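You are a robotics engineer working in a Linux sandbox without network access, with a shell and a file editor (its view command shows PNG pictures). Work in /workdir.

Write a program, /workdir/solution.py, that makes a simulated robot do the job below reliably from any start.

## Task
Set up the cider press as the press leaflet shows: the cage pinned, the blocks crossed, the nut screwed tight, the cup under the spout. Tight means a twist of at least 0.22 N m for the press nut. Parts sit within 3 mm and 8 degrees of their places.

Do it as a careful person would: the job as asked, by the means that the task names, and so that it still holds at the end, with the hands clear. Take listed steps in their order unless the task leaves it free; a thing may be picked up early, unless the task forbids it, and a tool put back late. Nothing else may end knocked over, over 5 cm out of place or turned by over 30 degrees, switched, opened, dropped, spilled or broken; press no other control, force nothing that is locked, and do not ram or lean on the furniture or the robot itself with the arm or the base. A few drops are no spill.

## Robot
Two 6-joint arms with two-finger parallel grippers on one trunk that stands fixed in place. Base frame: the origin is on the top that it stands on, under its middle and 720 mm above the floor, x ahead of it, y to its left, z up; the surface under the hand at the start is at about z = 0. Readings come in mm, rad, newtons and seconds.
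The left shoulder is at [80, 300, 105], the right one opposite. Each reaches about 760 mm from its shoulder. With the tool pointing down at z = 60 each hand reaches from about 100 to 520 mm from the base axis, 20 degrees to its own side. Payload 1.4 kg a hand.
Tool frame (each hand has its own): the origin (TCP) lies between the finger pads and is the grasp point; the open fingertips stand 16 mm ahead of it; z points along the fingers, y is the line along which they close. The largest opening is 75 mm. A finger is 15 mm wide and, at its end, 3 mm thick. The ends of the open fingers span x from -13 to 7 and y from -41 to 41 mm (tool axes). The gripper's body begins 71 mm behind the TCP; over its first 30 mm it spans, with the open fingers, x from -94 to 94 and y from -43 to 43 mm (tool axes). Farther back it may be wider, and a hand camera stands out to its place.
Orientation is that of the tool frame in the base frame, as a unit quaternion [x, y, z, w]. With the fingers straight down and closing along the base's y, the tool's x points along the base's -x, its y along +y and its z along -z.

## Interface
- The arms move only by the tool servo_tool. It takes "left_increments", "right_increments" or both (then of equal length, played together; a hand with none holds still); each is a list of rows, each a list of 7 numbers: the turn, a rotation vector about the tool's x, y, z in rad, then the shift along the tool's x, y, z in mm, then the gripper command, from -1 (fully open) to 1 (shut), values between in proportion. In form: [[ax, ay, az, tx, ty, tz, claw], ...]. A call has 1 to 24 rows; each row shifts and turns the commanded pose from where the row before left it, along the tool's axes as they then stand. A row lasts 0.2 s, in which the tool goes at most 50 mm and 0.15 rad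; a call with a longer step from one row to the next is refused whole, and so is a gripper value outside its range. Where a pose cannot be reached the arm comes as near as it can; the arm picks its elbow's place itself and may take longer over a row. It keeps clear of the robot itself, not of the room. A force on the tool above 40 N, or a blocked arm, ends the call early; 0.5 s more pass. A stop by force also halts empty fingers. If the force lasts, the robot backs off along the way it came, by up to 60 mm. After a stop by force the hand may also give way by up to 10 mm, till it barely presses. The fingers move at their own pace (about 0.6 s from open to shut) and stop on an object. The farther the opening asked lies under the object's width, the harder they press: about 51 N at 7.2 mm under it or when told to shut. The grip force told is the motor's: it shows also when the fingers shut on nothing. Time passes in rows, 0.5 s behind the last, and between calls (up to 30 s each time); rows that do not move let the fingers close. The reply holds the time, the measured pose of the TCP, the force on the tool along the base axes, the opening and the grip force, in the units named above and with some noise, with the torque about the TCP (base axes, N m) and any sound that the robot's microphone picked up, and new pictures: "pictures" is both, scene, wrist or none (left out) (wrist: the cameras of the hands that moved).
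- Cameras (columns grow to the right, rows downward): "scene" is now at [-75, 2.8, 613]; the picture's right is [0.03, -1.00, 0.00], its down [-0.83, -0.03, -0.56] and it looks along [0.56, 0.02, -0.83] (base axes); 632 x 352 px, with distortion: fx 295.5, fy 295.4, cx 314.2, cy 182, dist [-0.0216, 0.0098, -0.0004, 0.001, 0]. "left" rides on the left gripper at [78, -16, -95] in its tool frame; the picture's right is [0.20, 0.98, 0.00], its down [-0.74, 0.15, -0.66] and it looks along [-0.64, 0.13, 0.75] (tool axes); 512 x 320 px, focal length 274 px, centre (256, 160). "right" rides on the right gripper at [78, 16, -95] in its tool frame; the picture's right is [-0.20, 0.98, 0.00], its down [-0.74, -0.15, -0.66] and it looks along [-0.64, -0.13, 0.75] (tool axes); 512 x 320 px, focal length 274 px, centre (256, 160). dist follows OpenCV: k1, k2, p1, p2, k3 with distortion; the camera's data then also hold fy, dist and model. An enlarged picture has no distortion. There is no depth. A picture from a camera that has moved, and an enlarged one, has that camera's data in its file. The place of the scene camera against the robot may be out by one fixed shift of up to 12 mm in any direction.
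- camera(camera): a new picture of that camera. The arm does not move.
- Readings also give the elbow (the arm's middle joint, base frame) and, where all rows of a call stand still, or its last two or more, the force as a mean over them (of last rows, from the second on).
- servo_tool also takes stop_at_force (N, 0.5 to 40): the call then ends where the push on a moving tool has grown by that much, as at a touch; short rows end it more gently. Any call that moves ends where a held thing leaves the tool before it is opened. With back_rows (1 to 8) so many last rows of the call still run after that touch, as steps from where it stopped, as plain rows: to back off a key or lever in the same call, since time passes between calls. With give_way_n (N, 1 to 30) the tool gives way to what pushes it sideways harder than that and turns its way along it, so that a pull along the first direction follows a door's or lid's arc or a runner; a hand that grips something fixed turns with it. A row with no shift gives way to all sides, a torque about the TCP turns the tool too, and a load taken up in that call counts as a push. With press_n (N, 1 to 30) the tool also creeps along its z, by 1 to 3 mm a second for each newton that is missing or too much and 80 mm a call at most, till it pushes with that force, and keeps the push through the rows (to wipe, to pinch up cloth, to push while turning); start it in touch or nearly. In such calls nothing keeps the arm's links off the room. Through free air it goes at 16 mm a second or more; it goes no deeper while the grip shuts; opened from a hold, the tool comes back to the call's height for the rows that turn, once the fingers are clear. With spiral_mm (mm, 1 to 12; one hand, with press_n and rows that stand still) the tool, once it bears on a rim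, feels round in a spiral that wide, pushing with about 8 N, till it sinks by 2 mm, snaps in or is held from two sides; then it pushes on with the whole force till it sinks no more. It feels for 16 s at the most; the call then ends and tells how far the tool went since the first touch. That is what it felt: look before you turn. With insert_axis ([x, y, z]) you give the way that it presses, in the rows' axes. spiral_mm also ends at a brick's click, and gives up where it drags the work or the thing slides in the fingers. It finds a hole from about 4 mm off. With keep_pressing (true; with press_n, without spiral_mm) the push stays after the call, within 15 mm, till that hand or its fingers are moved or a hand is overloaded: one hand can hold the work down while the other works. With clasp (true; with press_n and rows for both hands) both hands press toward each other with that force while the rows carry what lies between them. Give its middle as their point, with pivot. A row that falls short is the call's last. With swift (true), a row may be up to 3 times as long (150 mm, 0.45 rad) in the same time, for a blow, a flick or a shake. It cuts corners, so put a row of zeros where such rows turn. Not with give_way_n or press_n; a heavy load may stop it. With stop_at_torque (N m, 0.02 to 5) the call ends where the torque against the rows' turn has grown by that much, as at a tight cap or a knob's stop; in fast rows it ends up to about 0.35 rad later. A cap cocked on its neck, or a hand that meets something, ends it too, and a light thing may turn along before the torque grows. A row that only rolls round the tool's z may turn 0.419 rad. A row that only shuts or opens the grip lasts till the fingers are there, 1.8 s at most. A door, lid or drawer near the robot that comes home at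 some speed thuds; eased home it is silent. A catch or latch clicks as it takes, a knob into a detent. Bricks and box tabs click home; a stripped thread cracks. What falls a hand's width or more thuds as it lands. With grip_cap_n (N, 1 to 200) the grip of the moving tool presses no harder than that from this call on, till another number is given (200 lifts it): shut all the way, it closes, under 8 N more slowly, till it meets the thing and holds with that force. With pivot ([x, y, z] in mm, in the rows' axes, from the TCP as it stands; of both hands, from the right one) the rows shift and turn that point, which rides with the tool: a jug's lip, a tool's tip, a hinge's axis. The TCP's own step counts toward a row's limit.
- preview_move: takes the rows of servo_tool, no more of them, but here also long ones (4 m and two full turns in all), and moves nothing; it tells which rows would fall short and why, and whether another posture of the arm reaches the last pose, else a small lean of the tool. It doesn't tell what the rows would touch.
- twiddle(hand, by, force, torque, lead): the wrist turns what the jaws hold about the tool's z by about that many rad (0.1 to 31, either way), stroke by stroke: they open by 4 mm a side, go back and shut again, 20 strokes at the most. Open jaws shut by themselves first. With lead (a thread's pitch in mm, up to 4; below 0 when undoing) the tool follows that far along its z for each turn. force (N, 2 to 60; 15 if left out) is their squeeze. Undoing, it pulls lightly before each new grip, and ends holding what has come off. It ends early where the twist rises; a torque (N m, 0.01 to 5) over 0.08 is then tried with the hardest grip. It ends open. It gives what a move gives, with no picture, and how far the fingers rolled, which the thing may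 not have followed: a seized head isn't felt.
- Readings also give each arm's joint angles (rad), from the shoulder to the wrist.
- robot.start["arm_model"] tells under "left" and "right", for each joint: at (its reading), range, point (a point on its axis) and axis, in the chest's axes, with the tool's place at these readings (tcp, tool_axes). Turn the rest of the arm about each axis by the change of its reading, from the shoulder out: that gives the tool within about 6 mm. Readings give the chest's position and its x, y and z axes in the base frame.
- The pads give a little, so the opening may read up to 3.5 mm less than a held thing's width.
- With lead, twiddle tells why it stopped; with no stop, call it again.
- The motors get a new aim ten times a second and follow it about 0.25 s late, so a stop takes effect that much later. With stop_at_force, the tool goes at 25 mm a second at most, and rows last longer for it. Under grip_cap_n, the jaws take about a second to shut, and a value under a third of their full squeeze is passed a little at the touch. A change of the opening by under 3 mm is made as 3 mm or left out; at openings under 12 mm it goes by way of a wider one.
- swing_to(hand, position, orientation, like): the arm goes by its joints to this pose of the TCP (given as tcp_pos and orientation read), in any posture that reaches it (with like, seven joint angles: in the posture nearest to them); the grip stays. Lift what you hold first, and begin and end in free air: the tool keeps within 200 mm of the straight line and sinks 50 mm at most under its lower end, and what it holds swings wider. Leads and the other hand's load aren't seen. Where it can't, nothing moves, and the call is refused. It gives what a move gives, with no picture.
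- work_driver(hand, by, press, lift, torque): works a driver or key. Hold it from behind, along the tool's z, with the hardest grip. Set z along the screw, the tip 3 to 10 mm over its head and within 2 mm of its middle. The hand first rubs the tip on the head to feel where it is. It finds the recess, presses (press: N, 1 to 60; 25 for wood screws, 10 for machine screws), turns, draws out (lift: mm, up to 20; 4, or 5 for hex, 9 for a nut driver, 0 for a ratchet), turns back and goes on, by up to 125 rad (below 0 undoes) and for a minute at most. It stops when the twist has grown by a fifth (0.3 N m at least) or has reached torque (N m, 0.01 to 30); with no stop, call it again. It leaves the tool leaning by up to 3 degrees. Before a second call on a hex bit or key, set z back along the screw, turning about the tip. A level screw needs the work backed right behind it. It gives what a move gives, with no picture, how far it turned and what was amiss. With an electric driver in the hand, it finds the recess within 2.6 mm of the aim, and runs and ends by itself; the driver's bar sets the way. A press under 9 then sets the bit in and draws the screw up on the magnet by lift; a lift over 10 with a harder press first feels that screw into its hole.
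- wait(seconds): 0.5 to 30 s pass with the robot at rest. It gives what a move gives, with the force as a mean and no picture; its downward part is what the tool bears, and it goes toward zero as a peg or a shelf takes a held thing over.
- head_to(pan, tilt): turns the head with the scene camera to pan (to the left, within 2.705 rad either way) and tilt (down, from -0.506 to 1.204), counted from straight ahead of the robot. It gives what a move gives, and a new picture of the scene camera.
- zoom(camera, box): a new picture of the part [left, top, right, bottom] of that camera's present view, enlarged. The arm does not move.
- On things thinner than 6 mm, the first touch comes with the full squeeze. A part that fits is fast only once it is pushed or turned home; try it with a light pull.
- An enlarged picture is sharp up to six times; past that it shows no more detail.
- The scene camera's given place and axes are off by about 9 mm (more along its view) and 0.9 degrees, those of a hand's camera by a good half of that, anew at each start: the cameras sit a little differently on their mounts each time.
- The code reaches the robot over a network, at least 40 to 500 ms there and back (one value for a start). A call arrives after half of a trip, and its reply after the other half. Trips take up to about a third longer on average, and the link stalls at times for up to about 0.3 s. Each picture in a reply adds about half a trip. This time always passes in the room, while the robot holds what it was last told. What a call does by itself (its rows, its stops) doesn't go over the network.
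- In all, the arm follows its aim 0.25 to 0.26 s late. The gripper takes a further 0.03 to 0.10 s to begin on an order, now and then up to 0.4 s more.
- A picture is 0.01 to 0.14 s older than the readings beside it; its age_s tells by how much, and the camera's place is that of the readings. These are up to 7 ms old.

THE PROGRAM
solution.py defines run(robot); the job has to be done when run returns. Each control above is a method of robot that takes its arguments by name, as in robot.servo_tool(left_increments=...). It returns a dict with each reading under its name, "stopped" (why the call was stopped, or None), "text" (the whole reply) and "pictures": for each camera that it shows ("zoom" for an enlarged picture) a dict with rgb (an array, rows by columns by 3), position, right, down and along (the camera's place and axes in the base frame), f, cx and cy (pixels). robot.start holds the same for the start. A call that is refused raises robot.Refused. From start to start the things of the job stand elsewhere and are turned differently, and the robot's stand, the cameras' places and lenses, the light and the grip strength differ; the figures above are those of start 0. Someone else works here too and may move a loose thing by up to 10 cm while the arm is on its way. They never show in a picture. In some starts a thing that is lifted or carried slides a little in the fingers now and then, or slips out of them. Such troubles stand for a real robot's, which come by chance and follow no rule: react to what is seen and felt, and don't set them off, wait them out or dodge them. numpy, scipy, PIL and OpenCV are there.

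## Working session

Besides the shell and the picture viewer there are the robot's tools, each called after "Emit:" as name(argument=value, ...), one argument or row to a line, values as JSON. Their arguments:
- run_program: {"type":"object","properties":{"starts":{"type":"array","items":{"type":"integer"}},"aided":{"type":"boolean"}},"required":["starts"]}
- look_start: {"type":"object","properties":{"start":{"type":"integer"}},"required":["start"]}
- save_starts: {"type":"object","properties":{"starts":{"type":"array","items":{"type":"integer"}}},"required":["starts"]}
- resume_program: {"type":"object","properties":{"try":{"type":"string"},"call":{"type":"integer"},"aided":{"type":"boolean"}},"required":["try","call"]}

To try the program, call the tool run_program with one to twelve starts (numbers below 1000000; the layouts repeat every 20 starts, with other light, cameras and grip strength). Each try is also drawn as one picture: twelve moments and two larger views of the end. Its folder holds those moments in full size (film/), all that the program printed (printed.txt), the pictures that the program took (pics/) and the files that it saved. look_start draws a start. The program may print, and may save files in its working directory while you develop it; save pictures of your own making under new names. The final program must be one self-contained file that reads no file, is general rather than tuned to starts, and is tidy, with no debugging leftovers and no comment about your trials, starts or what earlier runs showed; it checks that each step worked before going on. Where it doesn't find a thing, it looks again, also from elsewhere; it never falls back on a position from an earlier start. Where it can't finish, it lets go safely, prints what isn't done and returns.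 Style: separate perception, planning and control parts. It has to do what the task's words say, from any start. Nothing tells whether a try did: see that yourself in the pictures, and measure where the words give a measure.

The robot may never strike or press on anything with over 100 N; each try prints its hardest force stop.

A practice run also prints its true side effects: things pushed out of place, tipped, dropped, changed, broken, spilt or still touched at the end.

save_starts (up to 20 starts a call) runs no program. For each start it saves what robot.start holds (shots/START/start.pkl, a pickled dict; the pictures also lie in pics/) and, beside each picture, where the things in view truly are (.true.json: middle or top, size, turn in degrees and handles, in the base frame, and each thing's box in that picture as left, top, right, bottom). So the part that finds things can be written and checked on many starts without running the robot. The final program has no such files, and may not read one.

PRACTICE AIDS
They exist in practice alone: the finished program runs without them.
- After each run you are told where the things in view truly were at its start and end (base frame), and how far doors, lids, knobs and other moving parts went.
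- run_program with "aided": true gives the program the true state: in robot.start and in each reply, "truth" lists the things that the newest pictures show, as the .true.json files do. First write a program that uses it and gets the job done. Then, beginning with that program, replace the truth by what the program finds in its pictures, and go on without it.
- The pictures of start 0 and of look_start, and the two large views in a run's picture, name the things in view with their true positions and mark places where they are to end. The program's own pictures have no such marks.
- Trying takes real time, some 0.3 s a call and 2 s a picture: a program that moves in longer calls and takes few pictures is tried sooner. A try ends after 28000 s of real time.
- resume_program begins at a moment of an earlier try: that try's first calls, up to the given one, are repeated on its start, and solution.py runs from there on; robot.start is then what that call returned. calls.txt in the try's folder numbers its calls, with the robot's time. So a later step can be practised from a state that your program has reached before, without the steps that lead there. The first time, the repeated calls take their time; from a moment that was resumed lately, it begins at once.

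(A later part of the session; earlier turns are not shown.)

```bash
cd /workdir; cat src/b_shapes.py
```

```text
# ======================================================================================
# Shapes: the edges that a camera sees of a thing, and the convex solids that it fills
# ======================================================================================

PLAIN, DARK, RED = 0, 1, 2  # how a face differs from what lies behind its outline


def spread_over(lengths, spacing):
    """Evenly spaced marks on a chain of edges: the edge of each and its share of that edge."""
    ends = np.cumsum(lengths)
    marks = np.arange(spacing / 2, lengths.sum() - 1e-6, spacing)
    k = np.searchsorted(ends, marks)
    return k, 1 - (ends[k] - marks) / lengths[k]


def levers(points):
    """How far the points reach from each axis."""
    return np.sqrt(((points ** 2).sum(1)[:, None] - points ** 2).max(0))


class Solids:
    """Convex solids as arrays of corners and of face planes; each has a ball round it and a wanted slack."""

    def __init__(self, corners, planes, centres, radii, slack):
        self.corners, self.planes, self.centres, self.radii, self.slack = corners, planes, centres, radii, slack

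    @staticmethod
    def padded(arrays, axis):
        size = max(a.shape[axis] for a in arrays)
        return [np.take(a, np.arange(size) % a.shape[axis], axis) for a in arrays]

    @staticmethod
    def around(clouds, slack):
        planes = [np.unique(ConvexHull(c).equations.round(4), axis=0) for c in clouds]
        centres = np.array([(c.min(0) + c.max(0)) / 2 for c in clouds])
        radii = np.array([np.linalg.norm(c - m, axis=1).max() for c, m in zip(clouds, centres)])
        return Solids(np.array(Solids.padded(clouds, 0)), np.array(Solids.padded(planes, 0)), centres, radii,
                      np.array(slack, float))

    @staticmethod
    def joined(parts):
        return Solids(np.vstack(Solids.padded([p.corners for p in parts], 1)),
                      np.vstack(Solids.padded([p.planes for p in parts], 1)), np.vstack([p.centres for p in parts]),
                      np.hstack([p.radii for p in parts]), np.hstack([p.slack for p in parts]))

    def at(self, T):
        return Solids(apply(T, self.corners), self.planes @ inv(T), apply(T, self.centres), self.radii, self.slack)

    def gap_to(self, other, most=30.0):
        """A lower bound of the free distance between the two sets, less their slack; `most` at the most."""
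        slack = self.slack[:, None] + other.slack
        apart = np.linalg.norm(self.centres[:, None] - other.centres, axis=-1) - self.radii[:, None] - other.radii
        i, k = np.nonzero(apart - slack < most)
        mine, theirs = self.planes[i], other.planes[k]
        gaps = ((theirs[..., :3] @ self.corners[i].transpose(0, 2, 1)).min(2) + theirs[..., 3]).max(1) - slack[i, k]
        near = gaps < most
        back = (mine[near, :, :3] @ other.corners[k[near]].transpose(0, 2, 1)).min(2) + mine[near, :, 3]
        return np.maximum(gaps[near], back.max(1) - slack[i, k][near]).min(initial=most)

    def hide(self, points, eye_at, margin=0.0):
        """Which points these solids, grown by the margin, hide from the eye."""
        rays = points - eye_at
        along = rays @ (self.centres - eye_at).T
        length = (rays ** 2).sum(1)[:, None]
        share = np.clip(along / length, 0, 1)
        miss = ((self.centres - eye_at) ** 2).sum(1) - 2 * share * along + share ** 2 * length
        ray, solid = np.nonzero(miss < (self.radii + max(margin, 0)) ** 2)
        height = (self.planes[..., :3] @ eye_at + self.planes[..., 3] - margin)[solid]
        rate = (self.planes[solid, :, :3] @ rays[ray, :, None])[..., 0]
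        cut = -height / np.where(abs(rate) < 1e-9, 1e-9, rate)
        enter, leave = np.where(rate < 0, cut, 0).max(1), np.where(rate >= 0, cut, 1).min(1)
        result = np.zeros(len(points), bool)
        result[ray[np.maximum(enter, 0) < np.minimum(leave, 1)]] = True
        return result

    def top_under(self, points):
        """The height of the highest solid under or over each point, and 0 where there is none."""
        side = self.planes[..., :2] @ points[:, :2].T + self.planes[..., 3:]
        rise = self.planes[..., 2:3]
        cut = -side / np.where(abs(rise) < 1e-6, 1e-6, rise)
        top, foot = np.where(rise > -1e-6, cut, np.inf).min(1), np.where(rise > -1e-6, -np.inf, cut).max(1)
        return np.where(top > foot, top, 0).max(0)


class Shape:
    def __init__(self):
        self.rows, self.clouds, self.slack = [], [], []

    def edge(self, a, b, n1, n2, weight=1.0, look=PLAIN, smooth=False):
        """An edge between faces with these normals. A smooth one shows only as an outline."""
        self.rows.append([*a, *b, *unit(n1), *unit(n2), weight, look, smooth])

    def solid(self, corners, slack=0.0):
        self.clouds.append(np.array(corners, float))
        self.slack.append(slack)

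    def brick(self, xs, ys, zs, slack=0.0):
        self.solid(list(itertools.product(xs, ys, zs)), slack)

    def cylinder(self, r, z0, z1, at=(0, 0), r1=None, slack=0.0):
        sides = 16 if r > 40 else 10
        self.solid([[at[0] + radius * math.cos(a), at[1] + radius * math.sin(a), z]
                    for a in np.arange(sides) * 2 * np.pi / sides for radius, z in ((r, z0), (r1 or r, z1))], slack)

    def prism(self, outline, z0, z1, at=np.eye(4), weights=(0.3, 1, 1), look=PLAIN, bevel=0.0, solid=True, skip=()):
        """An anticlockwise outline drawn up from z0 to z1; weights are for foot, upright and top edges."""
        P = np.array([[x, y, 0.0] for x, y in outline])
        sides = unit(np.cross(np.roll(P, -1, 0) - P, UP))

        def add(a, b, n1, n2, weight, smooth=False):
            inward = -bevel * (n1 + n2) * (not smooth)
            if weight:
                self.edge(*apply(at, [a + inward, b + inward]), at[:3, :3] @ n1, at[:3, :3] @ n2, weight, look, smooth)

        for i in set(range(len(P))) - set(skip):
            a, b = P[i], P[(i + 1) % len(P)]
            add(a + z0 * UP, b + z0 * UP, sides[i], -UP, weights[0])
            add(a + z0 * UP, a + z1 * UP, sides[i - 1], sides[i], weights[1], sides[i - 1] @ sides[i] > 0.9)
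            add(a + z1 * UP, b + z1 * UP, sides[i], UP, weights[2])
        if solid:
            self.solid(apply(at, np.vstack([P + z0 * UP, P + z1 * UP])))

    def box(self, x0, x1, y0, y1, z0, z1, **style):
        self.prism([(x0, y0), (x1, y0), (x1, y1), (x0, y1)], z0, z1, **style)

    def lathe(self, profile, at=(0, 0), look=PLAIN, arc=(0, 2 * np.pi), steps=32, outline=1.0):
        """The edges of a turned body. The profile (radius, z, weight of that rim) runs out, up and in again."""
        P = np.array(profile, float)
        angles = np.linspace(*arc, steps + 1)
        along = np.diff(P[:, :2], axis=0)
        normals = unit(np.stack([along[:, 1], -along[:, 0]], 1))
        half = (angles[1] - angles[0]) / 2

        def turned(r, z, a):
            return np.array([r * math.cos(a), r * math.sin(a), z])

        centre = np.array([*at, 0.0])
        for a, b in zip(angles, angles[1:]):
            for i, (r, z, weight) in enumerate(P):
                if 0 < i < len(P) - 1 and weight:
                    mean = r * (1 + half ** 2 / 3)
                    self.edge(centre + turned(mean, z, a), centre + turned(mean, z, b),
                              turned(*normals[i - 1], a + half), turned(*normals[i], a + half), weight, look)
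                if i < len(P) - 1 and outline and normals[i, 0] > 0.6 and abs(along[i, 1]) > 3.5:
                    self.edge(centre + turned(r, z, a), centre + turned(*P[i + 1, :2], a),
                              turned(*normals[i], a - half), turned(*normals[i], a + half), outline, look, True)

    def finish(self):
        self.rows = rows = np.array(self.rows, float).reshape(-1, 15)
        self.a, self.b, self.n1, self.n2 = (rows[:, i:i + 3] for i in (0, 3, 6, 9))
        self.weight, self.look, self.smooth = rows[:, 12], rows[:, 13].astype(int), rows[:, 14] > 0
        self.solids = Solids.around(self.clouds, self.slack)
        every = np.vstack(self.clouds)
        self.hull = every[ConvexHull(every).vertices]
        self.centre = (every.min(0) + every.max(0)) / 2
        self.radius = np.linalg.norm(every - self.centre, axis=1).max()
        self.levers = levers(every - self.centre)
        k, share = spread_over(np.linalg.norm(self.b - self.a, axis=1), 4.0)
        self.skin = np.vstack([self.hull, self.a[k] + share[:, None] * (self.b - self.a)[k]])
        return self


class Group:
    """Several shapes, each at its pose, taken as one."""

    def __init__(self, members):
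        self.a, self.b = (np.vstack([apply(T, getattr(s, end)) for s, T in members]) for end in "ab")
        self.n1, self.n2 = (np.vstack([getattr(s, n) @ T[:3, :3].T for s, T in members]) for n in ("n1", "n2"))
        self.weight, self.look, self.smooth = (np.hstack([getattr(s, name) for s, _ in members])
                                               for name in ("weight", "look", "smooth"))
        self.solids = Solids.joined([s.solids.at(T) for s, T in members])
        self.centre = self.a.mean(0)
        self.radius = np.linalg.norm(self.a - self.centre, axis=1).max()
        self.levers = levers(self.a - self.centre)


FLOOR, POMACE, SPINDLE_TOP = 50.5, 108.2, 209.0
EYE_X, LOW_EYE, HIGH_EYE, PIN_SHAFT, KNOB_Y = 86.8, (40.7, 55.3), (57.2, 72.3), 39.1, 34.0
BOARD_TOP, TIP = 10.0, 16.0
PAD = np.array([1.0, 0.0, 12.0])  # the middle of the pads' grip, in tool axes


def spout_shape(s):
    for y in (9.1, -12):
        s.box(-125, -101, y, y + 2.9, 45.2, 58.5, look=RED, weights=(1, 1, 1), skip=(1,))
    s.box(-125, -101, -9.1, 9.1, 45.2, FLOOR, look=RED, weights=(1, 0, 1), skip=(0, 1, 2))
    return s.finish()


def press_shape():
    """The spindle is the z axis and the spout points along -x."""
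    s = Shape()
    s.lathe([(0, 45, 0), (99.9, 45, 0.7), (101, 60.35, 0.7), (99.35, 63.1, 0.6), (95.9, 60.8, 0.5), (95.2, FLOOR, 0),
             (0, FLOOR, 0)], look=RED, arc=(-3.017, 3.017), steps=40)
    s.cylinder(98, 0, 50, r1=99)
    for a in np.radians(np.arange(-150, 151, 30)):
        s.solid([[r * math.cos(a + b), r * math.sin(a + b), z]
                 for b in (-0.25, 0.25) for r in (99.5, 101) for z in (50, 60.5)], slack=2)
    s.lathe([(90, FLOOR, 0), (63.2, FLOOR, 0.7), (63.2, 104, 1), (59.1, POMACE, 0.5), (0, POMACE, 0)], steps=40)
    s.cylinder(63.2, FLOOR, 104)
    s.cylinder(63.2, 104, POMACE, r1=59.1)
    s.lathe([(0, POMACE, 0), (5.6, POMACE, 0), (5.6, 203, 0), (3.85, SPINDLE_TOP, 1), (0, SPINDLE_TOP, 0)], steps=24)
    s.cylinder(5.6, POMACE, 203, slack=1)
    s.cylinder(5.6, 203, SPINDLE_TOP, r1=3.85, slack=2)
    return spout_shape(s)


def eyes_shape(s, eye_foot, eye_top):
    for side in (1, -1):
        s.lathe([(0, eye_foot, 0), (8.14, eye_foot, 1), (8.14, eye_top, 1), (5.05, eye_top, 0.5), (4, eye_top - 1.5, 0)],
                at=(side * EYE_X, 0), look=DARK, steps=20)
        s.cylinder(8.14, eye_foot, eye_top, (side * EYE_X, 0))
        s.solid([[side * x, y, z] for x, y in ((77, 4), (74, 21), (92, 7), (85, 3)) for z in (eye_foot, eye_top)])
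    return s.finish()


def half_shape(eye_foot, eye_top):
    """The cage's axis is the z axis, the staves stand at y > 0 and the eyes lie on the x axis."""
    s = Shape()
    for a in np.radians(np.arange(10, 180, 20)):
        s.box(65.25, 75.27, -9.84, 9.84, 0, 85, at=pose(R=rz(a)), weights=(0.3, 0.6, 1), bevel=0.3)
    angles = np.linspace(0.02, np.pi - 0.02, 19)
    rim = np.column_stack([np.cos(angles), np.sin(angles), 0 * angles])
    for foot, top in ((10, 23.5), (50, 63.6)):
        for a, b in zip(rim, rim[1:]):
            s.edge(76.7 * a + foot * UP, 76.7 * b + foot * UP, a + b, -UP, 1, DARK, True)
            s.edge(75.2 * a + top * UP, 75.2 * b + top * UP, a + b, 0.02 * UP - a - b, 1, DARK, True)
        for a in np.radians(np.arange(20, 170, 20)):
            s.solid([[r * math.cos(a + b), r * math.sin(a + b), z]
                     for b in (-0.175, 0.175) for r in (75.5, 77.2) for z in (foot, top)])
    return eyes_shape(s, eye_foot, eye_top)


def pin_shape():
    s = Shape()
    s.lathe([(0, 53.3, 0), (8.5, 53.3, 1), (8.5, 68.45, 1), (7, 70, 1), (0, 70, 0)], steps=20)
    s.lathe([(0, PIN_SHAFT, 0), (6.65, PIN_SHAFT, 1), (6.65, 53.3, 0), (0, 53.3, 0)], steps=20)
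    s.lathe([(0, 0, 0), (2, 0, 0.7), (3.16, 2.5, 0), (3.16, PIN_SHAFT, 0), (0, PIN_SHAFT, 0)], steps=20)
    s.cylinder(8.5, 53.3, 69.3)
    s.cylinder(6.65, PIN_SHAFT, 53.3)
    s.cylinder(3.16, 0, PIN_SHAFT, r1=3.2)
    return s.finish()


def lid_shape():
    """The straight side runs along the x axis; the knob stands at y > 0."""
    s = Shape()
    arc = [(62.46 * math.cos(a), 62.46 * math.sin(a)) for a in np.linspace(0.0152, np.pi - 0.0152, 21)]
    notch = [(-7.9, 0.95), (-7.9, 7.9), (7.9, 7.9), (7.9, 0.95)]
    s.prism(arc + notch, 0, 11.1, weights=(0.5, 1, 1), solid=False)
    for piece in (arc[:10] + notch[3:], arc[11:] + notch[:1], arc[9:12] + notch[1:3]):
        s.solid([[x, y, z] for x, y in piece for z in (0, 11.1)])
    s.lathe([(20, 11.1, 0), (7.45, 11.1, 0.7), (7.45, 28.6, 1), (6.34, 31, 0.6), (0, 31, 0)], at=(0, KNOB_Y), steps=20)
    s.cylinder(7.45, 11.1, 29.2, (0, KNOB_Y))
    return s.finish()


def block_shape():
    s = Shape()
    s.box(-44, 44, -11, 11, 0, 22, weights=(0.5, 1, 1), bevel=0.3)
    return s.finish()


def plate_shape():
    s = Shape()
    s.box(-45, 45, -24, 24, 0, 12, weights=(0.7, 1, 1), bevel=0.3, look=RED)
    s.lathe([(20, 12, 0), (7, 12, 1), (7, 0, 0)], steps=20)
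    return s.finish()


def washer_shape():
    s = Shape()
    s.lathe([(0, 0.4, 0), (17.44, 0.4, 0.6), (17.44, 9.7, 1), (7.3, 9.7, 1), (7.3, 0, 0)], steps=24)
    s.cylinder(17.6, 0, 10)
    return s.finish()


def nut_shape():
    """The wings lie along the x axis."""
    s = Shape()
    s.lathe([(0, 0.4, 0), (15.44, 0.4, 0.6), (15.44, 25.1, 1), (6, 25.1, 0.7), (6, 0, 0)], steps=24, look=DARK)
    s.cylinder(15.6, 0, 25.5)
    for a in (0, np.pi):
        s.box(15, 40, -4.8, 4.8, 11.25, 22.3, at=pose(R=rz(a)), weights=(1, 1, 1), look=DARK, bevel=0.3, skip=(3,))
    return s.finish()


def cup_shape():
    s = Shape()
    s.lathe([(0, 0.2, 0), (22.8, 0.2, 0.2), (26.1, 4.6, 0.4), (27.9, 38, 0.7), (25.1, 38, 1), (25, 3.3, 0.6), (0, 3.3, 0)],
            steps=24, outline=0.6)
    s.cylinder(24, 0, 3)
    for a in np.arange(10) * np.pi / 5:
        s.solid([[r * math.cos(a + b), r * math.sin(a + b), z] for b in (-0.315, 0.315)
                 for r, z in ((25.9, 3), (26.6, 3), (26, 38), (28.2, 38))], slack=0.5)
    return s.finish()


def cage_board_shape():
    s = Shape()
    s.box(-124.5, 124.5, -149.5, 149.5, 0, BOARD_TOP, weights=(0.5, 0, 1))
    for at in PIN_HOLDERS:
        s.lathe([(20, BOARD_TOP, 0), (10.9, BOARD_TOP, 0.5), (10.9, 43.1, 1), (5, 44, 0)], at=at, steps=16)
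        s.cylinder(10.9, BOARD_TOP, 43.5, at)
    return s.finish()


def block_board_shape():
    s = Shape()
    s.box(-139.5, 139.5, -134.5, 134.5, 0, BOARD_TOP, weights=(0.5, 0, 1))
    for y in (54.5, 114.5):
        s.box(83, 138.4, y - 3.8, y + 3.8, BOARD_TOP, 17, weights=(1, 2, 2))
    return s.finish()


def leaflet_shape():
    s = Shape()
    s.box(0, 1.5, -211, 211, 0, 302.5, at=pose([-96, 0, 3.6], ry(0.527)), weights=(1, 1, 1), solid=False)
    s.box(-94, 97.6, -211, 211, 0, 1.5, weights=(0, 0, 1))
    s.solid([[x, y, z] for x, z in ((-96, 3.6), (56, 265), (58, 263), (50, 3.6)) for y in (-211, 211)], slack=4)
    return s.finish()


def finger_shape(side):
    """In tool axes, with the gripper shut. The sections are z, front x, inner y, outer y and back x."""
    s = Shape()
    sections = [(TIP, 6.7, 0.27, 2.83, -4), (2.4, 7.1, 0.17, 5.04, -16.1), (-11.8, 7.25, 1.05, 7.53, -29.1),
                (-32, 7.5, 2.28, 15.8, -47.5), (-46, 7.4, 3.1, 21.8, -60.1)]
    rings = [np.array([[front, side * inner, z], [front, side * outer, z], [back, side * outer, z], [back, side * inner, z]])
             for z, front, inner, outer, back in sections]
    for n, (A, B) in enumerate(zip(rings, rings[1:])):
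        faces = [side * np.cross(B[k] - A[(k + 1) % 4], B[(k + 1) % 4] - A[k]) for k in range(4)]
        for k in range(4):
            s.edge(A[k], B[k], faces[k - 1], faces[k], 1, DARK, True)
            if n == 0:
                s.edge(A[k], A[(k + 1) % 4], faces[k], UP, 2, DARK, True)
        s.solid(np.vstack([A, B]), slack=(0, 0.5, 1.5, 2)[n])
    s.solid([[x, side * y, z] for x, z in ((7.5, -46), (7.5, -70), (-93, -70), (-93, -47), (-55, -38))
             for y in (3, 27)], slack=3)
    return s.finish()


def palm_solids(hand):
    """In tool axes: the finger rails, the motor, and the camera on its stalk."""
    s = Shape()
    s.brick((-94, 8), (-45, 45), (-62, -90), slack=3)
    s.cylinder(30, -145, -90, (-44, 0), slack=4)
    s.brick((-20, 85), sorted((6 * SIDE[hand], -22 * SIDE[hand])), (-113, -128), slack=5)
    s.brick((74, 108), sorted((SIDE[hand], -33 * SIDE[hand])), (-97, -130), slack=5)
    return s.finish().solids


def link_solids():
    """The solids that ride with each of the first five joints, in that joint's frame."""
    links = [Shape() for _ in range(5)]
    links[0].brick((-38, 55), (-42, 42), (-60, 36), slack=5)
    links[1].brick((-26, 26), (-30, 30), (30, 200), slack=8)
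    links[1].brick((-36, 36), (-46, 46), (185, 300), slack=8)
    links[2].brick((-88, 20), (-36, 36), (-30, 75), slack=8)
    links[2].brick((-84, -36), (-26, 26), (75, 210), slack=8)
    links[2].brick((-92, -28), (-38, 38), (200, 277), slack=8)
    links[3].brick((-85, 34), (-38, 38), (0, 104), slack=6)
    links[4].brick((-42, 42), (-33, 33), (-32, 30), slack=6)
    return [s.finish().solids for s in links]


def feet_shape():
    """The plates on which the arms stand."""
    s = Shape()
    for y in (300, -300):
        s.box(23.8, 93.3, y - 98.7, y + 98.7, 0, 3, weights=(0.5, 0, 1), look=DARK)
    return s.finish()


def stand_solids():
    """The feet of both arms and the column of the head."""
    s = Shape()
    for y in (300, -300):
        s.brick((22, 96), (y - 101, y + 101), (0, 4), slack=2)
        s.brick((22, 98), (y - 40, y + 40), (0, 60), slack=4)
    s.cylinder(50, 0, 20, slack=5)
    s.solid([[x + dx, y, z] for x, z in ((0, 0), (-110, 480)) for dx in (-45, 35) for y in (-40, 40)], slack=10)
    return s.finish().solids


PIN_HOLDERS = ((-94.5, -109.5), (-39.5, -109.5))
FINGERS = {side: finger_shape(side) for side in (1, -1)}
PALMS = {hand: palm_solids(hand) for hand in SIDE}
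LINKS = link_solids()
FEET, STAND = feet_shape(), stand_solids()


def fingers_shape(gap):
    return Group([(FINGERS[side], pose([0, side * gap / 2, 0])) for side in (1, -1)])


@functools.lru_cache(64)
def gripper_solids(hand, gap):
    return Solids.joined([fingers_shape(gap).solids, PALMS[hand]])


def arm_solids(hand, q):
    return Solids.joined([link.at(F) for link, F in zip(LINKS, link_frames(hand, q))])


class Kind:
    """A sort of thing.

    weight: in N, where it bends the arm; folds: how often it looks the same in a full turn (0: it is round);
    lean: how far it may tilt on a board's edge;
    falls: its directions that may point down after a fall; tips: those with which it tips upright when it is let go,
    or else onto its side; mark: the edges that tell it from a look-alike;
    colour: a test on its brightness, redness and yellowness against its surroundings;
    cell and contrast: how coarsely it is searched for.
    """

    def __init__(self, name, shape, weight=0.0, folds=1, count=1, lean=0.0, falls=(), tips=(), mark=None, colour=None,
                 cell=3.0, contrast=0.05):
        self.name, self.shape, self.weight, self.folds, self.count = name, shape, weight, folds, count
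        self.lean, self.falls, self.tips, self.mark, self.colour = lean, falls, tips, mark, colour
        self.cell, self.contrast = cell, contrast


def half_kind(name, eye):
    return Kind(name, half_shape(*eye), 1.8, lean=0.3, falls=[(0, 1, 0), (0, -1, -0.1), (0, 0, 1)],
                tips=[(0, -0.5, -0.87), (0, 0.42, -0.9), (0, 0.94, 0.34)], mark=eyes_shape(Shape(), *eye))


PRESS = Kind("press", press_shape(), mark=spout_shape(Shape()))
LEAFLET = Kind("leaflet", leaflet_shape(), colour=lambda b, r, y: b - r - y > 0.3, cell=6.0, contrast=0.25)
LOW_HALF, HIGH_HALF = half_kind("low-eyed half", LOW_EYE), half_kind("high-eyed half", HIGH_EYE)
PIN = Kind("pin", pin_shape(), folds=0, count=2, falls=[(1, 0, -0.1)], colour=lambda b, r, y: math.hypot(r, y) > 0.15)
LID = Kind("lid", lid_shape(), count=2, lean=0.2, falls=[(0, -0.6, 0.8)], tips=[(0, -0.75, -0.66)])
BLOCK = Kind("block", block_shape(), folds=2, count=4, lean=0.26, falls=[(1, 0, 0), (0.6, 0, -0.8), (0, 0.7, -0.7)],
             colour=lambda b, r, y: abs(r) > 0.08)
PLATE = Kind("plate", plate_shape(), 3.8, folds=2, lean=0.3, colour=lambda b, r, y: r > 0.3)
WASHER = Kind("washer", washer_shape(), 0.6, folds=0, lean=0.65, falls=[(1, 0, 0)],
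              colour=lambda b, r, y: math.hypot(r, y) > 0.15)
NUT = Kind("nut", nut_shape(), 1.7, folds=2, lean=0.5, tips=[(0, -0.5, -0.87), (0, 0.88, 0.47)], colour=lambda b, r, y: b < -0.25,
           falls=[(0, 1, 0), (0, 0, 1), (0, 0.7, -0.7), (0, 0.7, 0.7), (0.5, 0.5, -0.7), (0.5, -0.5, -0.7)])
CUP = Kind("cup", cup_shape(), folds=0, lean=0.45, falls=[(1, 0, -0.05), (0, 0, 1)], tips=[(0.55, 0, -0.84), (0.97, 0, 0.24)])
CAGE_BOARD = Kind("cage board", cage_board_shape())
BLOCK_BOARD = Kind("block board", block_board_shape())
HALVES, BOARDS = (HIGH_HALF, LOW_HALF), (CAGE_BOARD, BLOCK_BOARD)
PARTS = HALVES + (PLATE, NUT, CUP, BLOCK, LID, WASHER, PIN)
KINDS = (PRESS, LEAFLET) + PARTS + BOARDS
```

```bash
cd /workdir; cat src/d_search.py; sed -n 1,288p src/e_world.py
```

```text
# ======================================================================================
# Perception: searching the table for a shape
# ======================================================================================

TEMPLATE_POINTS, EDGE_LEVELS = 42, 6


@functools.lru_cache(None)
def template(shape, direction):
    """Points on the edges that show from a direction, about the shape's centre, and the edges' directions."""
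    toward = unit(direction)
    eye_at = shape.centre + 700 * toward
    shown, outline = shown_edges(shape, eye_at)
    along = (shape.b - shape.a)[shown]
    lengths = np.linalg.norm(np.cross(along, toward), axis=1) * (shape.weight * np.where(outline, 1, 0.6))[shown]
    k, share = spread_over(lengths, lengths.sum() / 160)
    points = shape.a[shown[k]] + share[:, None] * along[k]
    seen = np.nonzero(~shape.solids.hide(points, eye_at, -0.6))[0]
    chosen = seen[np.linspace(0, len(seen) - 1, TEMPLATE_POINTS).astype(int)]
    return points[chosen] - shape.centre, along[k[chosen]]


class TopView:
    """A picture's edges, laid on level planes over a box of a floor; arrays are indexed by x, then y."""

    def __init__(self, picture, eye, box, cell, contrast, floor):
        self.picture, self.eye, self.cell, self.box, self.floor = picture, eye, cell, np.array(box, float), floor
        self.eye_at = eye[:3, 3] - floor * UP
        self.cells = ((self.box[1] - self.box[0]) / cell).astype(int) + 1
        self.rim = 52 if cell < 4 else 40
        corner, size = self.box[0] - self.rim * cell, self.cells + 2 * self.rim
        heights = np.arange(0, min(45 * cell, 0.55 * self.eye_at[2]) + cell, cell)
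        spots = corner + cell * np.arange(size.max())[:, None]
        spots = [self.eye_at[:2] + (spots - self.eye_at[:2]) * self.eye_at[2] / (self.eye_at[2] - z) for z in heights]
        ends = np.array([s[n, [0, 1]] for s in (spots[0], spots[-1]) for n in (0, size - 1)])
        origin, fine = np.maximum(ends.min(0), corner - 200), cell / 2
        self.size = tuple(((np.minimum(ends.max(0), corner + size * cell + 200) - origin) / fine).astype(int)[::-1])
        self.index = [[np.round((s[:size[a], a] - origin[a]) / fine).astype(int) for a in (0, 1)] for s in spots]
        lens = np.array([[picture.f, 0, picture.middle[0]], [0, picture.f, picture.middle[1]], [0, 0, 1]])
        self.to_picture = lens @ eye[:3, :3].T @ np.column_stack([[0, fine, 0], [fine, 0, 0], [*origin, 0] - self.eye_at])
        blur = 0.3 * fine * picture.f / norm([*self.box.mean(0), 0] - self.eye_at)
        flat = self.flattened(cv2.GaussianBlur(picture.channels, (0, 0), blur), cv2.BORDER_REPLICATE)
        maps = [np.clip(m * EDGE_LEVELS / 0.85 + 1.2, 0, EDGE_LEVELS).astype(np.uint8) for m in edge_maps(flat, 2, contrast)]
        self.layers = np.array([[m.take(i, 0, mode="clip").take(k, 1, mode="clip") for m in maps] for i, k in self.index])

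    def flattened(self, image, border):
        return cv2.warpPerspective(image, self.to_picture, self.size, borderMode=border,
                                   flags=cv2.WARP_INVERSE_MAP | cv2.INTER_LINEAR)

    def erase(self, solids):
        """Lets what these solids cover in the picture count neither for nor against a shape."""
        free = np.ones((self.picture.height, self.picture.width), np.uint8)
        for pixels, depth in zip(*self.picture.project(self.eye, solids.corners)):
            if depth.min() > 20:
                outline = cv2.convexHull(pixels.astype(np.int32))
                cv2.fillConvexPoly(free, outline, 0)
                cv2.polylines(free, [outline], True, 0, 5)
        free = self.flattened(free, cv2.BORDER_CONSTANT)
        for layer, (i, k) in zip(self.layers, self.index):
            keep = free.take(i, 0, mode="clip").take(k, 1, mode="clip")
            layer *= keep
            layer += 2 - 2 * keep

    def search(self, shape, turns, count):
        """The likeliest few poses of a shape that touches the floor in one of these orientations."""
        heights = [-((shape.hull - shape.centre) @ R[2]).min() for R in turns]
        tiles = np.ceil(self.cells * self.cell / max(0.42 * self.eye_at[2], 100)).astype(int)
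        cuts = [np.linspace(0, cells, n + 1).astype(int) for cells, n in zip(self.cells, tiles)]
        found = []
        for (i0, i1), (k0, k1) in itertools.product(*(zip(c, c[1:]) for c in cuts)):
            windows = np.lib.stride_tricks.sliding_window_view(self.layers, (i1 - i0, k1 - k0), (2, 3))
            middle = self.box[0] + self.cell * np.array([i0 + i1, k0 + k1]) / 2
            for R, z in zip(turns, heights):
                toward = unit(self.eye_at - [*middle, z])
                points, along = (v @ R.T for v in template(shape, tuple(np.round(4 * toward @ R))))
                along = along[:, :2] - along[:, 2:] * toward[:2] / toward[2]
                i, k = np.round(points[:, :2] / self.cell).astype(int).clip(-self.rim, self.rim).T + self.rim
                layer = np.round((points[:, 2] + z) / self.cell).astype(int).clip(0, len(windows) - 1)
                score = windows[layer, sectors(along * [1, -1]), i + i0, k + k0].sum(0, dtype=np.uint8)
                for value, k, i in peaks(score, 1 if len(turns) > 3 else 3, 4):
                    found.append((value, np.array([*(self.box[0] + self.cell * np.array([i + i0, k + k0])), z]), R))
        poses = []
        for _, centre, R in sorted(found, key=lambda f: -f[0])[:60 * count]:
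            T = pose(centre + self.floor * UP - R @ shape.centre, R)
            moves = [np.linalg.norm(apply(T - other, shape.hull), axis=1).max() for other in poses]
            if min(moves, default=np.inf) > 0.17 * shape.radius + 8 and sum(m < shape.radius for m in moves) < 3:
                poses.append(T)
            if len(poses) == count:
                break
        return poses


@functools.lru_cache(None)
def orientations(kind, tilted):
    """The ways that a thing of this kind may stand: level, or tilted by a board's edge."""
    fineness = kind.cell * (3.2 if tilted else 2.2) / kind.shape.levers[2]
    count = math.ceil(2 * np.pi / kind.folds / fineness) if kind.folds else 1
    yaws = [rz(2 * np.pi * n / count / max(kind.folds, 1)) for n in range(count)]
    if not tilted:
        return [R for R in yaws if kind is not LEAFLET or R[0, 0] > 0.5]
    rings = round(kind.lean / max(0.14, 5 / kind.shape.radius))
    return [rot(kind.lean * ring / (rings + 0.3) * rz(a)[0]) @ R for ring in range(1, rings + 1)
            for a in np.arange(6 * ring) * np.pi / (3 * ring) for R in yaws]


@functools.lru_cache(None)
def fallen_orientations(kind):
    """The ways that a thing of this kind may lie after a fall, the level ones among them."""
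    count = math.ceil(2 * np.pi * kind.shape.radius / (2.6 * kind.cell))
    leans = [np.eye(3)] + [rot(0.22 * rz(a)[0]) for a in np.arange(4) * np.pi / 2]
    return orientations(kind, False) + [rz(2 * np.pi * n / count) @ lean @ facing_down(down)
                                        for down in kind.falls for lean in leans for n in range(count)]


def variances(shift, turn):
    return np.diag(np.concatenate([np.broadcast_to(shift, 3), np.broadcast_to(turn, 3)]) ** 2.0)


def about(centre, cov):
    """The covariance of a pose's twist, from that of a twist about a point of it."""
    A = adjoint(pose(centre))
    return A @ cov @ A.T


def sighting_cov(shape, T, eye, across, along, turn):
    """A covariance that is wide along the line of sight."""
    ray = unit(apply(inv(T), eye[:3, 3]) - shape.centre)
    cov = variances(across, turn)
    cov[:3, :3] += along ** 2 * np.outer(ray, ray)
    return about(shape.centre, cov)


class Finder:
    """Searches one picture for things that lie within a box, on floors at these heights. Those that have fallen are
    also sought where they would show against a backdrop."""

    def __init__(self, picture, eye, box, blockers, floors=(0,), backdrops=()):
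        self.picture, self.eye, self.box, self.floors, self.backdrops = picture, eye, box, floors, backdrops
        self.blockers, self.views = blockers + [(solids, -0.3) for solids in backdrops], {}

    def view(self, kind, floor, fallen):
        key = (kind.cell, kind.contrast, floor, fallen)
        if key not in self.views:
            self.views[key] = TopView(self.picture, self.eye, self.box, *key[:3])
            self.views[key].erase(Solids.joined([s for s, _ in self.blockers if not (fallen and s in self.backdrops)]))
        return self.views[key]

    def explain(self, solids):
        self.blockers.append((solids, -0.3))
        for view in self.views.values():
            view.erase(solids)

    def fit(self, kind, T):
        """The fit near a pose, with its evidence: the match, lowered where little shows or the colour is wrong."""
        turn = 0.02 + 3.5 / kind.shape.radius if kind in PARTS else [0.01, 0.01, 0.03]
        cov = sighting_cov(kind.shape, T, self.eye, 3 if kind in PARTS else 5, 12, turn)
        fit = Fit(kind.shape, T, self.picture, self.eye, cov, self.blockers, shifts=False)
        fit.evidence = fit.score * min(1.0, 0.5 + 0.75 * fit.seen * min(1.0, fit.samples.framed + 0.3))
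        if fit.match and kind.colour and not kind.colour(*fit.samples.tint(self.picture)):
            fit.evidence *= 0.7
        if kind.lean:
            fit.evidence -= min(0.07 * (tilt(fit.pose) / kind.lean) ** 2, 0.08)
        return fit

    def mark(self, kind, T):
        return mark_shows(kind, T, self.picture, self.eye, self.blockers)

    def best(self, kind, known, tilted, fallen):
        """The best fit of a kind, apart from those at the known places."""
        fit = self.best_of(kind, known, orientations(kind, False))
        if tilted and kind.lean and fit.evidence < 0.68:
            fit = max(fit, self.best_of(kind, known, orientations(kind, True)), key=lambda f: f.evidence)
        fits = [fit]
        if fallen and kind.falls:
            fits.append(self.best_of(kind, known, fallen_orientations(kind), fallen))
        elif kind in BOARDS:
            fits += [self.fit(kind, fit.pose @ pose(R=rz(n * np.pi / 2))) for n in (1, 2, 3)]
        elif kind is PRESS:
            turned = [fit.pose @ pose(R=rz(a)) for a in np.radians(np.arange(0, 360, 2))]
            fits = [self.fit(kind, max(turned, key=lambda T: self.mark(kind, T)))]
        return max(fits, key=lambda f: f.evidence)

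    def best_of(self, kind, known, turns, fallen=False):
        count = 24 if fallen else 14 if kind in BOARDS or len(turns) > 300 else 7
        views = [self.view(kind, floor, fallen) for floor in self.floors]
        fits = [self.fit(kind, T) for view in views for T in view.search(kind.shape, turns, count)]
        for fit, place in itertools.product(fits, known):
            centre = apply(fit.pose, kind.shape.centre)
            if norm(np.cross(unit(centre - self.eye[:3, 3]), place - centre)) < 14:
                fit.evidence = 0.0
        return max(fits, key=lambda f: f.evidence)


# ======================================================================================
# Perception: one estimate of the cameras, the arms' errors and the things
# ======================================================================================

class Filter:
    """A Kalman filter over named poses and vectors. A pose's error is a twist in its own axes.
    A linear function of the errors is a list of terms (name, matrix)."""

    def __init__(self):
        self.value, self.slot, self.cov = {}, {}, np.zeros((0, 0))

    def add(self, key, value, cov):
        if key not in self.slot:
            self.slot[key] = slice(len(self.cov), len(self.cov) + len(cov))
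            self.cov = np.pad(self.cov, (0, len(cov)))
        self.value[key] = value
        self.fade(key, 0.0, cov)

    def fade(self, key, keep, cov):
        """Keeps a share of an error and adds an independent one."""
        slot = self.slot[key]
        self.cov[slot] *= keep
        self.cov[:, slot] *= keep
        self.cov[slot, slot] += cov

    def matrix(self, terms):
        H = np.zeros((len(terms[0][1]), len(self.cov)))
        for key, block in terms:
            H[:, self.slot[key]] += block
        return H

    def shake(self, terms, cov):
        """Adds one error that several values share; the terms tell what it does to each."""
        G = self.matrix([(key, block.T) for key, block in terms])
        self.cov += G.T @ cov @ G

    def spread(self, terms):
        H = self.matrix(terms)
        return H @ self.cov @ H.T

    def redefine(self, key, value, terms):
        A = np.eye(len(self.cov))
        A[self.slot[key]] = self.matrix(terms)
        self.value[key], self.cov = value, A @ self.cov @ A.T

    def update(self, terms, information, drive):
        """Takes in a measurement of the terms; `drive` is its information times its value."""
        H = self.matrix(terms)
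        shared = self.cov @ H.T
        gain = shared @ np.linalg.inv(np.eye(len(H)) + information @ H @ shared)
        step, cov = gain @ drive, self.cov - gain @ information @ shared.T
        self.cov = (cov + cov.T) / 2
        for key, value in self.value.items():
            change = step[self.slot[key]]
            self.value[key] = moved(value, change) if value.ndim == 2 else value + change


class Thing:
    def __init__(self, kind):
        self.kind, self.shape, self.hand = kind, kind.shape, None
        self.lost, self.fallen = False, False  # not where it was believed to be; slipped out of the fingers
        self.fitted, self.turns = kind is PRESS, 0.0  # a part of the press; how far it has been screwed on
        self.seated = False  # its height and level are known from what it lies on
        self.share, self.shown = 0.0, False  # how much of it the last picture could show, and whether it did
        self.misses = 0  # pictures in a row that lacked it
        self.evidence, self.doubted = 1.0, False  # how well it showed when found; a better find may take its place


def read_pose(readings, hand):
    return pose(readings[hand + "_tcp_pos"], Rotation.from_quat(readings[hand + "_orientation"]).as_matrix())


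def error_basis(q):
    """How offsets, gain errors and sag turn into errors of the joint angles."""
    sag = np.zeros((6, 3))
    sag[1, 0], sag[2, 1], sag[3, 2] = math.sin(q[1]), math.sin(q[1] + q[2]), math.sin(q[1] + q[2] + q[3])
    return np.hstack([np.eye(6), np.diag(q - [0, 0.4, 1.4, 1, np.pi / 2, 0]), sag])


class World:
    """Where everything truly is, as far as the readings and the pictures tell."""

    PLAY, JOINT_ERRORS = variances(0.6, 0.003), np.diag([0.012] * 3 + [0.048] * 3 + [0.01] * 6 + [0.012] * 3) ** 2

    def __init__(self, start):
        self.filter, self.things, self.told_mount, self.told_shift = Filter(), [], {}, {hand: [] for hand in SIDE}
        self.read, self.q, self.gap, self.head = {}, {}, {}, np.array(start["pictures"]["scene"]["position"])
        self.filter.add("scene", np.eye(4), variances(11.0, 0.012))
        for hand in SIDE:
            turn = read_pose(start, hand)[:3, :3].T @ Picture(start["pictures"][hand], hand).told[:3, :3]
            self.told_mount[hand] = pose(CAMERA_AT * [1, SIDE[hand], 1], turn)
            self.filter.add((hand, "mount"), self.told_mount[hand], variances([3.5, 3.5, 5], 0.007))
            self.filter.add((hand, "joints"), np.zeros(15), self.JOINT_ERRORS)
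            self.filter.add((hand, "foot"), np.eye(4), variances(20.0, 0.012))
            self.filter.add((hand, "play"), np.zeros(6), self.PLAY)
        self.take(start)
        for hand in SIDE:  # where an arm starts, its tool's place is read about right
            self.filter.update(self.place_terms(hand, self.q[hand]), np.eye(3) / 3 ** 2, np.zeros(3))

    def take(self, readings):
        for hand in SIDE:
            self.gap[hand] = readings[hand + "_finger_gap"]
            self.arm_at(hand, read_pose(readings, hand), np.delete(readings[hand + "_joint angles"], 2))

    def take_picture(self, picture):
        """A hand's picture tells where that arm has come to rest, but for a fixed shift against its readings."""
        hand = picture.camera
        T = picture.told @ inv(self.told_mount[hand])
        self.told_shift[hand].append((T - self.read[hand])[:3, 3])
        self.arm_at(hand, shifted(T, -np.median(self.told_shift[hand], axis=0)), self.q[hand])

    def arm_at(self, hand, T, q):
        way = twist_between(self.read.get(hand, T), T)
        way = norm(way[:3]) + 150 * norm(way[3:])
        keep = math.exp(-way / 150) * (0.97 if way > 1 else 1)
        self.filter.value[hand, "play"] *= keep
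        self.filter.fade((hand, "play"), keep, (1 - keep ** 2) * self.PLAY)
        exact = inverse(hand, T)
        self.read[hand], self.q[hand] = T, q if exact is None or abs(exact - q).max() > 0.1 else exact

    # ---- the arms

    def joint_error(self, hand, q):
        return error_basis(q) @ self.filter.value[hand, "joints"]

    def frames(self, hand, q):
        """The frames of the joints and the tool at these readings, with the arm's lasting errors."""
        return [self.filter.value[hand, "foot"] @ F for F in link_frames(hand, q + self.joint_error(hand, q))]

    def tool(self, hand):
        return moved(self.frames(hand, self.q[hand])[-1], self.filter.value[hand, "play"])

    def joints(self, hand):
        return inverse(hand, self.frames(hand, self.q[hand])[-1], stretch=True)

    def joints_to_read(self, hand, T):
        """The joint angles that the arm reads when its tool is truly at a pose."""
        q = inverse(hand, inv(self.filter.value[hand, "foot"]) @ T, stretch=True)
        return q - self.joint_error(hand, q - self.joint_error(hand, q))

    def pose_to_read(self, hand, T):
        return forward(hand, self.joints_to_read(hand, moved(T, -self.filter.value[hand, "play"])))

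    def tool_terms(self, hand, q=None):
        """The tool's twist about the base origin, now or at other readings."""
        q = self.q[hand] if q is None else q
        frames = self.frames(hand, q)
        return [((hand, "joints"), joint_twists(hand, frames) @ error_basis(q)), ((hand, "play"), adjoint(frames[-1])),
                ((hand, "foot"), adjoint(self.filter.value[hand, "foot"]))]

    def place_terms(self, hand, q):
        return [(key, adjoint(inv(self.frames(hand, q)[-1]))[:3] @ J) for key, J in self.tool_terms(hand, q)]

    def doubt(self, hand, T=None):
        """The standard error of the tool's place, now or at another pose."""
        q = self.q[hand] if T is None else self.joints_to_read(hand, T)
        return math.sqrt(np.linalg.eigvalsh(self.filter.spread(self.place_terms(hand, q)))[2])

    def distrust(self, hand):
        """Takes in that an arm may not be where it is believed to be."""
        self.filter.fade((hand, "joints"), 1.0, 0.15 * self.JOINT_ERRORS)

    def robot_solids(self, hands=SIDE):
        return Solids.joined([solids for hand in hands for solids in (
            arm_solids(hand, self.joints(hand)), gripper_solids(hand, round(self.gap[hand])).at(self.tool(hand)))])

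    # ---- the cameras

    def eye(self, picture):
        if picture.camera == "scene":
            return picture.told @ self.filter.value["scene"]
        return self.tool(picture.camera) @ self.filter.value[picture.camera, "mount"]

    def eye_terms(self, picture):
        own = adjoint(self.eye(picture))
        if picture.camera == "scene":
            return [("scene", own)]
        return self.tool_terms(picture.camera) + [((picture.camera, "mount"), own)]

    # ---- the things

    def of_kind(self, *kinds):
        return [thing for thing in self.things if thing.kind in kinds]

    def pose(self, thing):
        T = self.filter.value[thing]
        return self.tool(thing.hand) @ T if thing.hand else T

    def centre(self, thing):
        return apply(self.pose(thing), thing.shape.centre)

    def solids(self, thing):
        return thing.shape.solids.at(self.pose(thing))

    def seen_terms(self, thing, picture):
        """The twist of a thing against a picture's eye, in the thing's axes."""
        A = adjoint(inv(self.pose(thing)))
        carried = self.tool_terms(thing.hand) if thing.hand else []
        return ([(thing, np.eye(6))] + [(key, A @ J) for key, J in carried]
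                + [(key, -A @ J) for key, J in self.eye_terms(picture)])

    def slack(self, thing, shift, turn=None):
        """A covariance for a thing's pose; a held thing turns about the pads. A round thing's spin is left as it is."""
        turn = shift / thing.shape.levers if turn is None else np.ones(3) * turn
        pivot = apply(inv(self.filter.value[thing]), PAD) if thing.hand else thing.shape.centre
        return about(pivot, variances(shift, turn * [1, 1, 1 if thing.kind.folds else 1e-3]))

    def loosen(self, thing, shift, turn=None):
        free = np.array([1, 1, 0.1, 0.1, 0.1, 1]) if thing.seated else np.ones(6)
        self.filter.fade(thing, 1.0, self.slack(thing, shift, turn) * np.outer(free, free))

    def jolt(self, shift, turn):
        """The press may have slid on the table, with all that is fitted to it."""
        for press in self.of_kind(PRESS):
            terms = [(thing, adjoint(inv(self.pose(thing)) @ self.pose(press))) for thing in self.things if thing.fitted]
            self.filter.shake(terms, variances([shift, shift, 0], [0, 0, turn]))

    def add(self, kind, T):
        thing = Thing(kind)
        self.filter.add(thing, T, self.slack(thing, 30, 0.15))
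        self.things.append(thing)
        return thing

    def turn_frame(self, thing, spin):
        """Names a thing's pose anew, after a known turn or one that leaves it the same."""
        self.filter.redefine(thing, self.filter.value[thing] @ spin, [(thing, adjoint(inv(spin)))])

    def attach(self, thing, hand, grip):
        """From now on the thing rides with the tool, which aimed at this pose on it; the fingers have centred it."""
        off = apply(inv(self.tool(hand)) @ self.pose(thing) @ grip, PAD) - PAD
        in_hand = pose(off * [1, 0, 1]) @ inv(grip)
        thing.hand, thing.fitted, thing.seated, thing.evidence, thing.doubted = hand, False, False, 1.0, False
        A = adjoint(inv(in_hand) @ pose(PAD))
        self.filter.add(thing, in_hand, A @ variances([1.3, 0.5, 1.3], [0.02, 0.03, 0.03]) @ A.T)

    def detach(self, thing):
        T = self.pose(thing)
        terms = [(thing, np.eye(6))] + [(key, adjoint(inv(T)) @ J) for key, J in self.tool_terms(thing.hand)]
        thing.hand = None
        self.filter.redefine(thing, T, terms)
        self.loosen(thing, 0.7, 0.02)

    def measure(self, terms, fit, picture, floor=0.25):
        """Takes in a fit. The floor stands for the errors of the shape itself."""
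        shape, eye = fit.shape, self.eye(picture)
        depth = norm(apply(fit.pose, shape.centre) - eye[:3, 3])
        error = sighting_cov(shape, fit.pose, eye, floor, floor * depth / shape.radius, 1.5 * floor / shape.levers)
        soften = np.linalg.inv(np.eye(6) + fit.information @ error)
        self.filter.update(terms, soften @ fit.information, soften @ fit.drive)

    def ground(self, points):
        boards = [self.solids(board) for board in self.of_kind(*BOARDS)]
        return Solids.joined(boards).top_under(points) if boards else np.zeros(len(points))

    def touch_down(self, thing, ground, error):
        """Takes in that a thing touches a ground, which is given as a function of points."""
        T = self.pose(thing)
        points = apply(T, thing.shape.skin)
        gaps = points[:, 2] - ground(points)
        lowest = (adjoint(inv(pose(points[gaps.argmin()]))) @ adjoint(T))[2:3]
        self.filter.update([(thing, lowest)], np.array([[error ** -2]]), np.array([-gaps.min() * error ** -2]))

    def seat(self, thing, press, height):
        """Takes in that a thing lies level at a height over the foot of the press."""
        T, information = inv(self.pose(press)) @ self.pose(thing), np.diag(np.array([0.3, 0.004, 0.004]) ** -2)
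        terms = [(thing, adjoint(pose(R=T[:3, :3]))[2:5]), (press, -adjoint(pose(-T[:3, 3]))[2:5])]
        self.filter.update(terms, information, information @ [height - T[2, 3], T[1, 2], -T[0, 2]])
        thing.seated = True

    def rest(self, thing):
        """Takes in that a thing rests on the table, on a board or in a pin holder."""
        self.touch_down(thing, lambda points: 6.0, 8.0)
        T = self.pose(thing)
        points = apply(T, thing.shape.skin[thing.shape.skin[:, 2] < 5])
        heights = np.array([self.ground(points + [x, y, 0]) for x, y in ((0, 0), (8, 0), (-8, 0), (0, 8), (0, -8))])
        if thing.kind not in PARTS:
            height, errors = 0.0, [0.3, 0.002, 0.002]
        elif thing.kind is PIN and tilt(T) < 0.3:
            height, errors = BOARD_TOP, [1.0, 0.02, 0.02]
        elif np.ptp(heights) < 2 and tilt(T) < 0.14:
            height, errors = heights.mean(), [4.0, 0.012, 0.012]
        else:
            return self.touch_down(thing, lambda points: self.ground(points).clip(max=17), 5.0)
        information = np.diag(np.array(errors) ** -2.0)
        self.filter.update([(thing, adjoint(pose(R=T[:3, :3]))[2:5])], information,
                           information @ [height - T[2, 3], T[1, 2], -T[0, 2]])
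```

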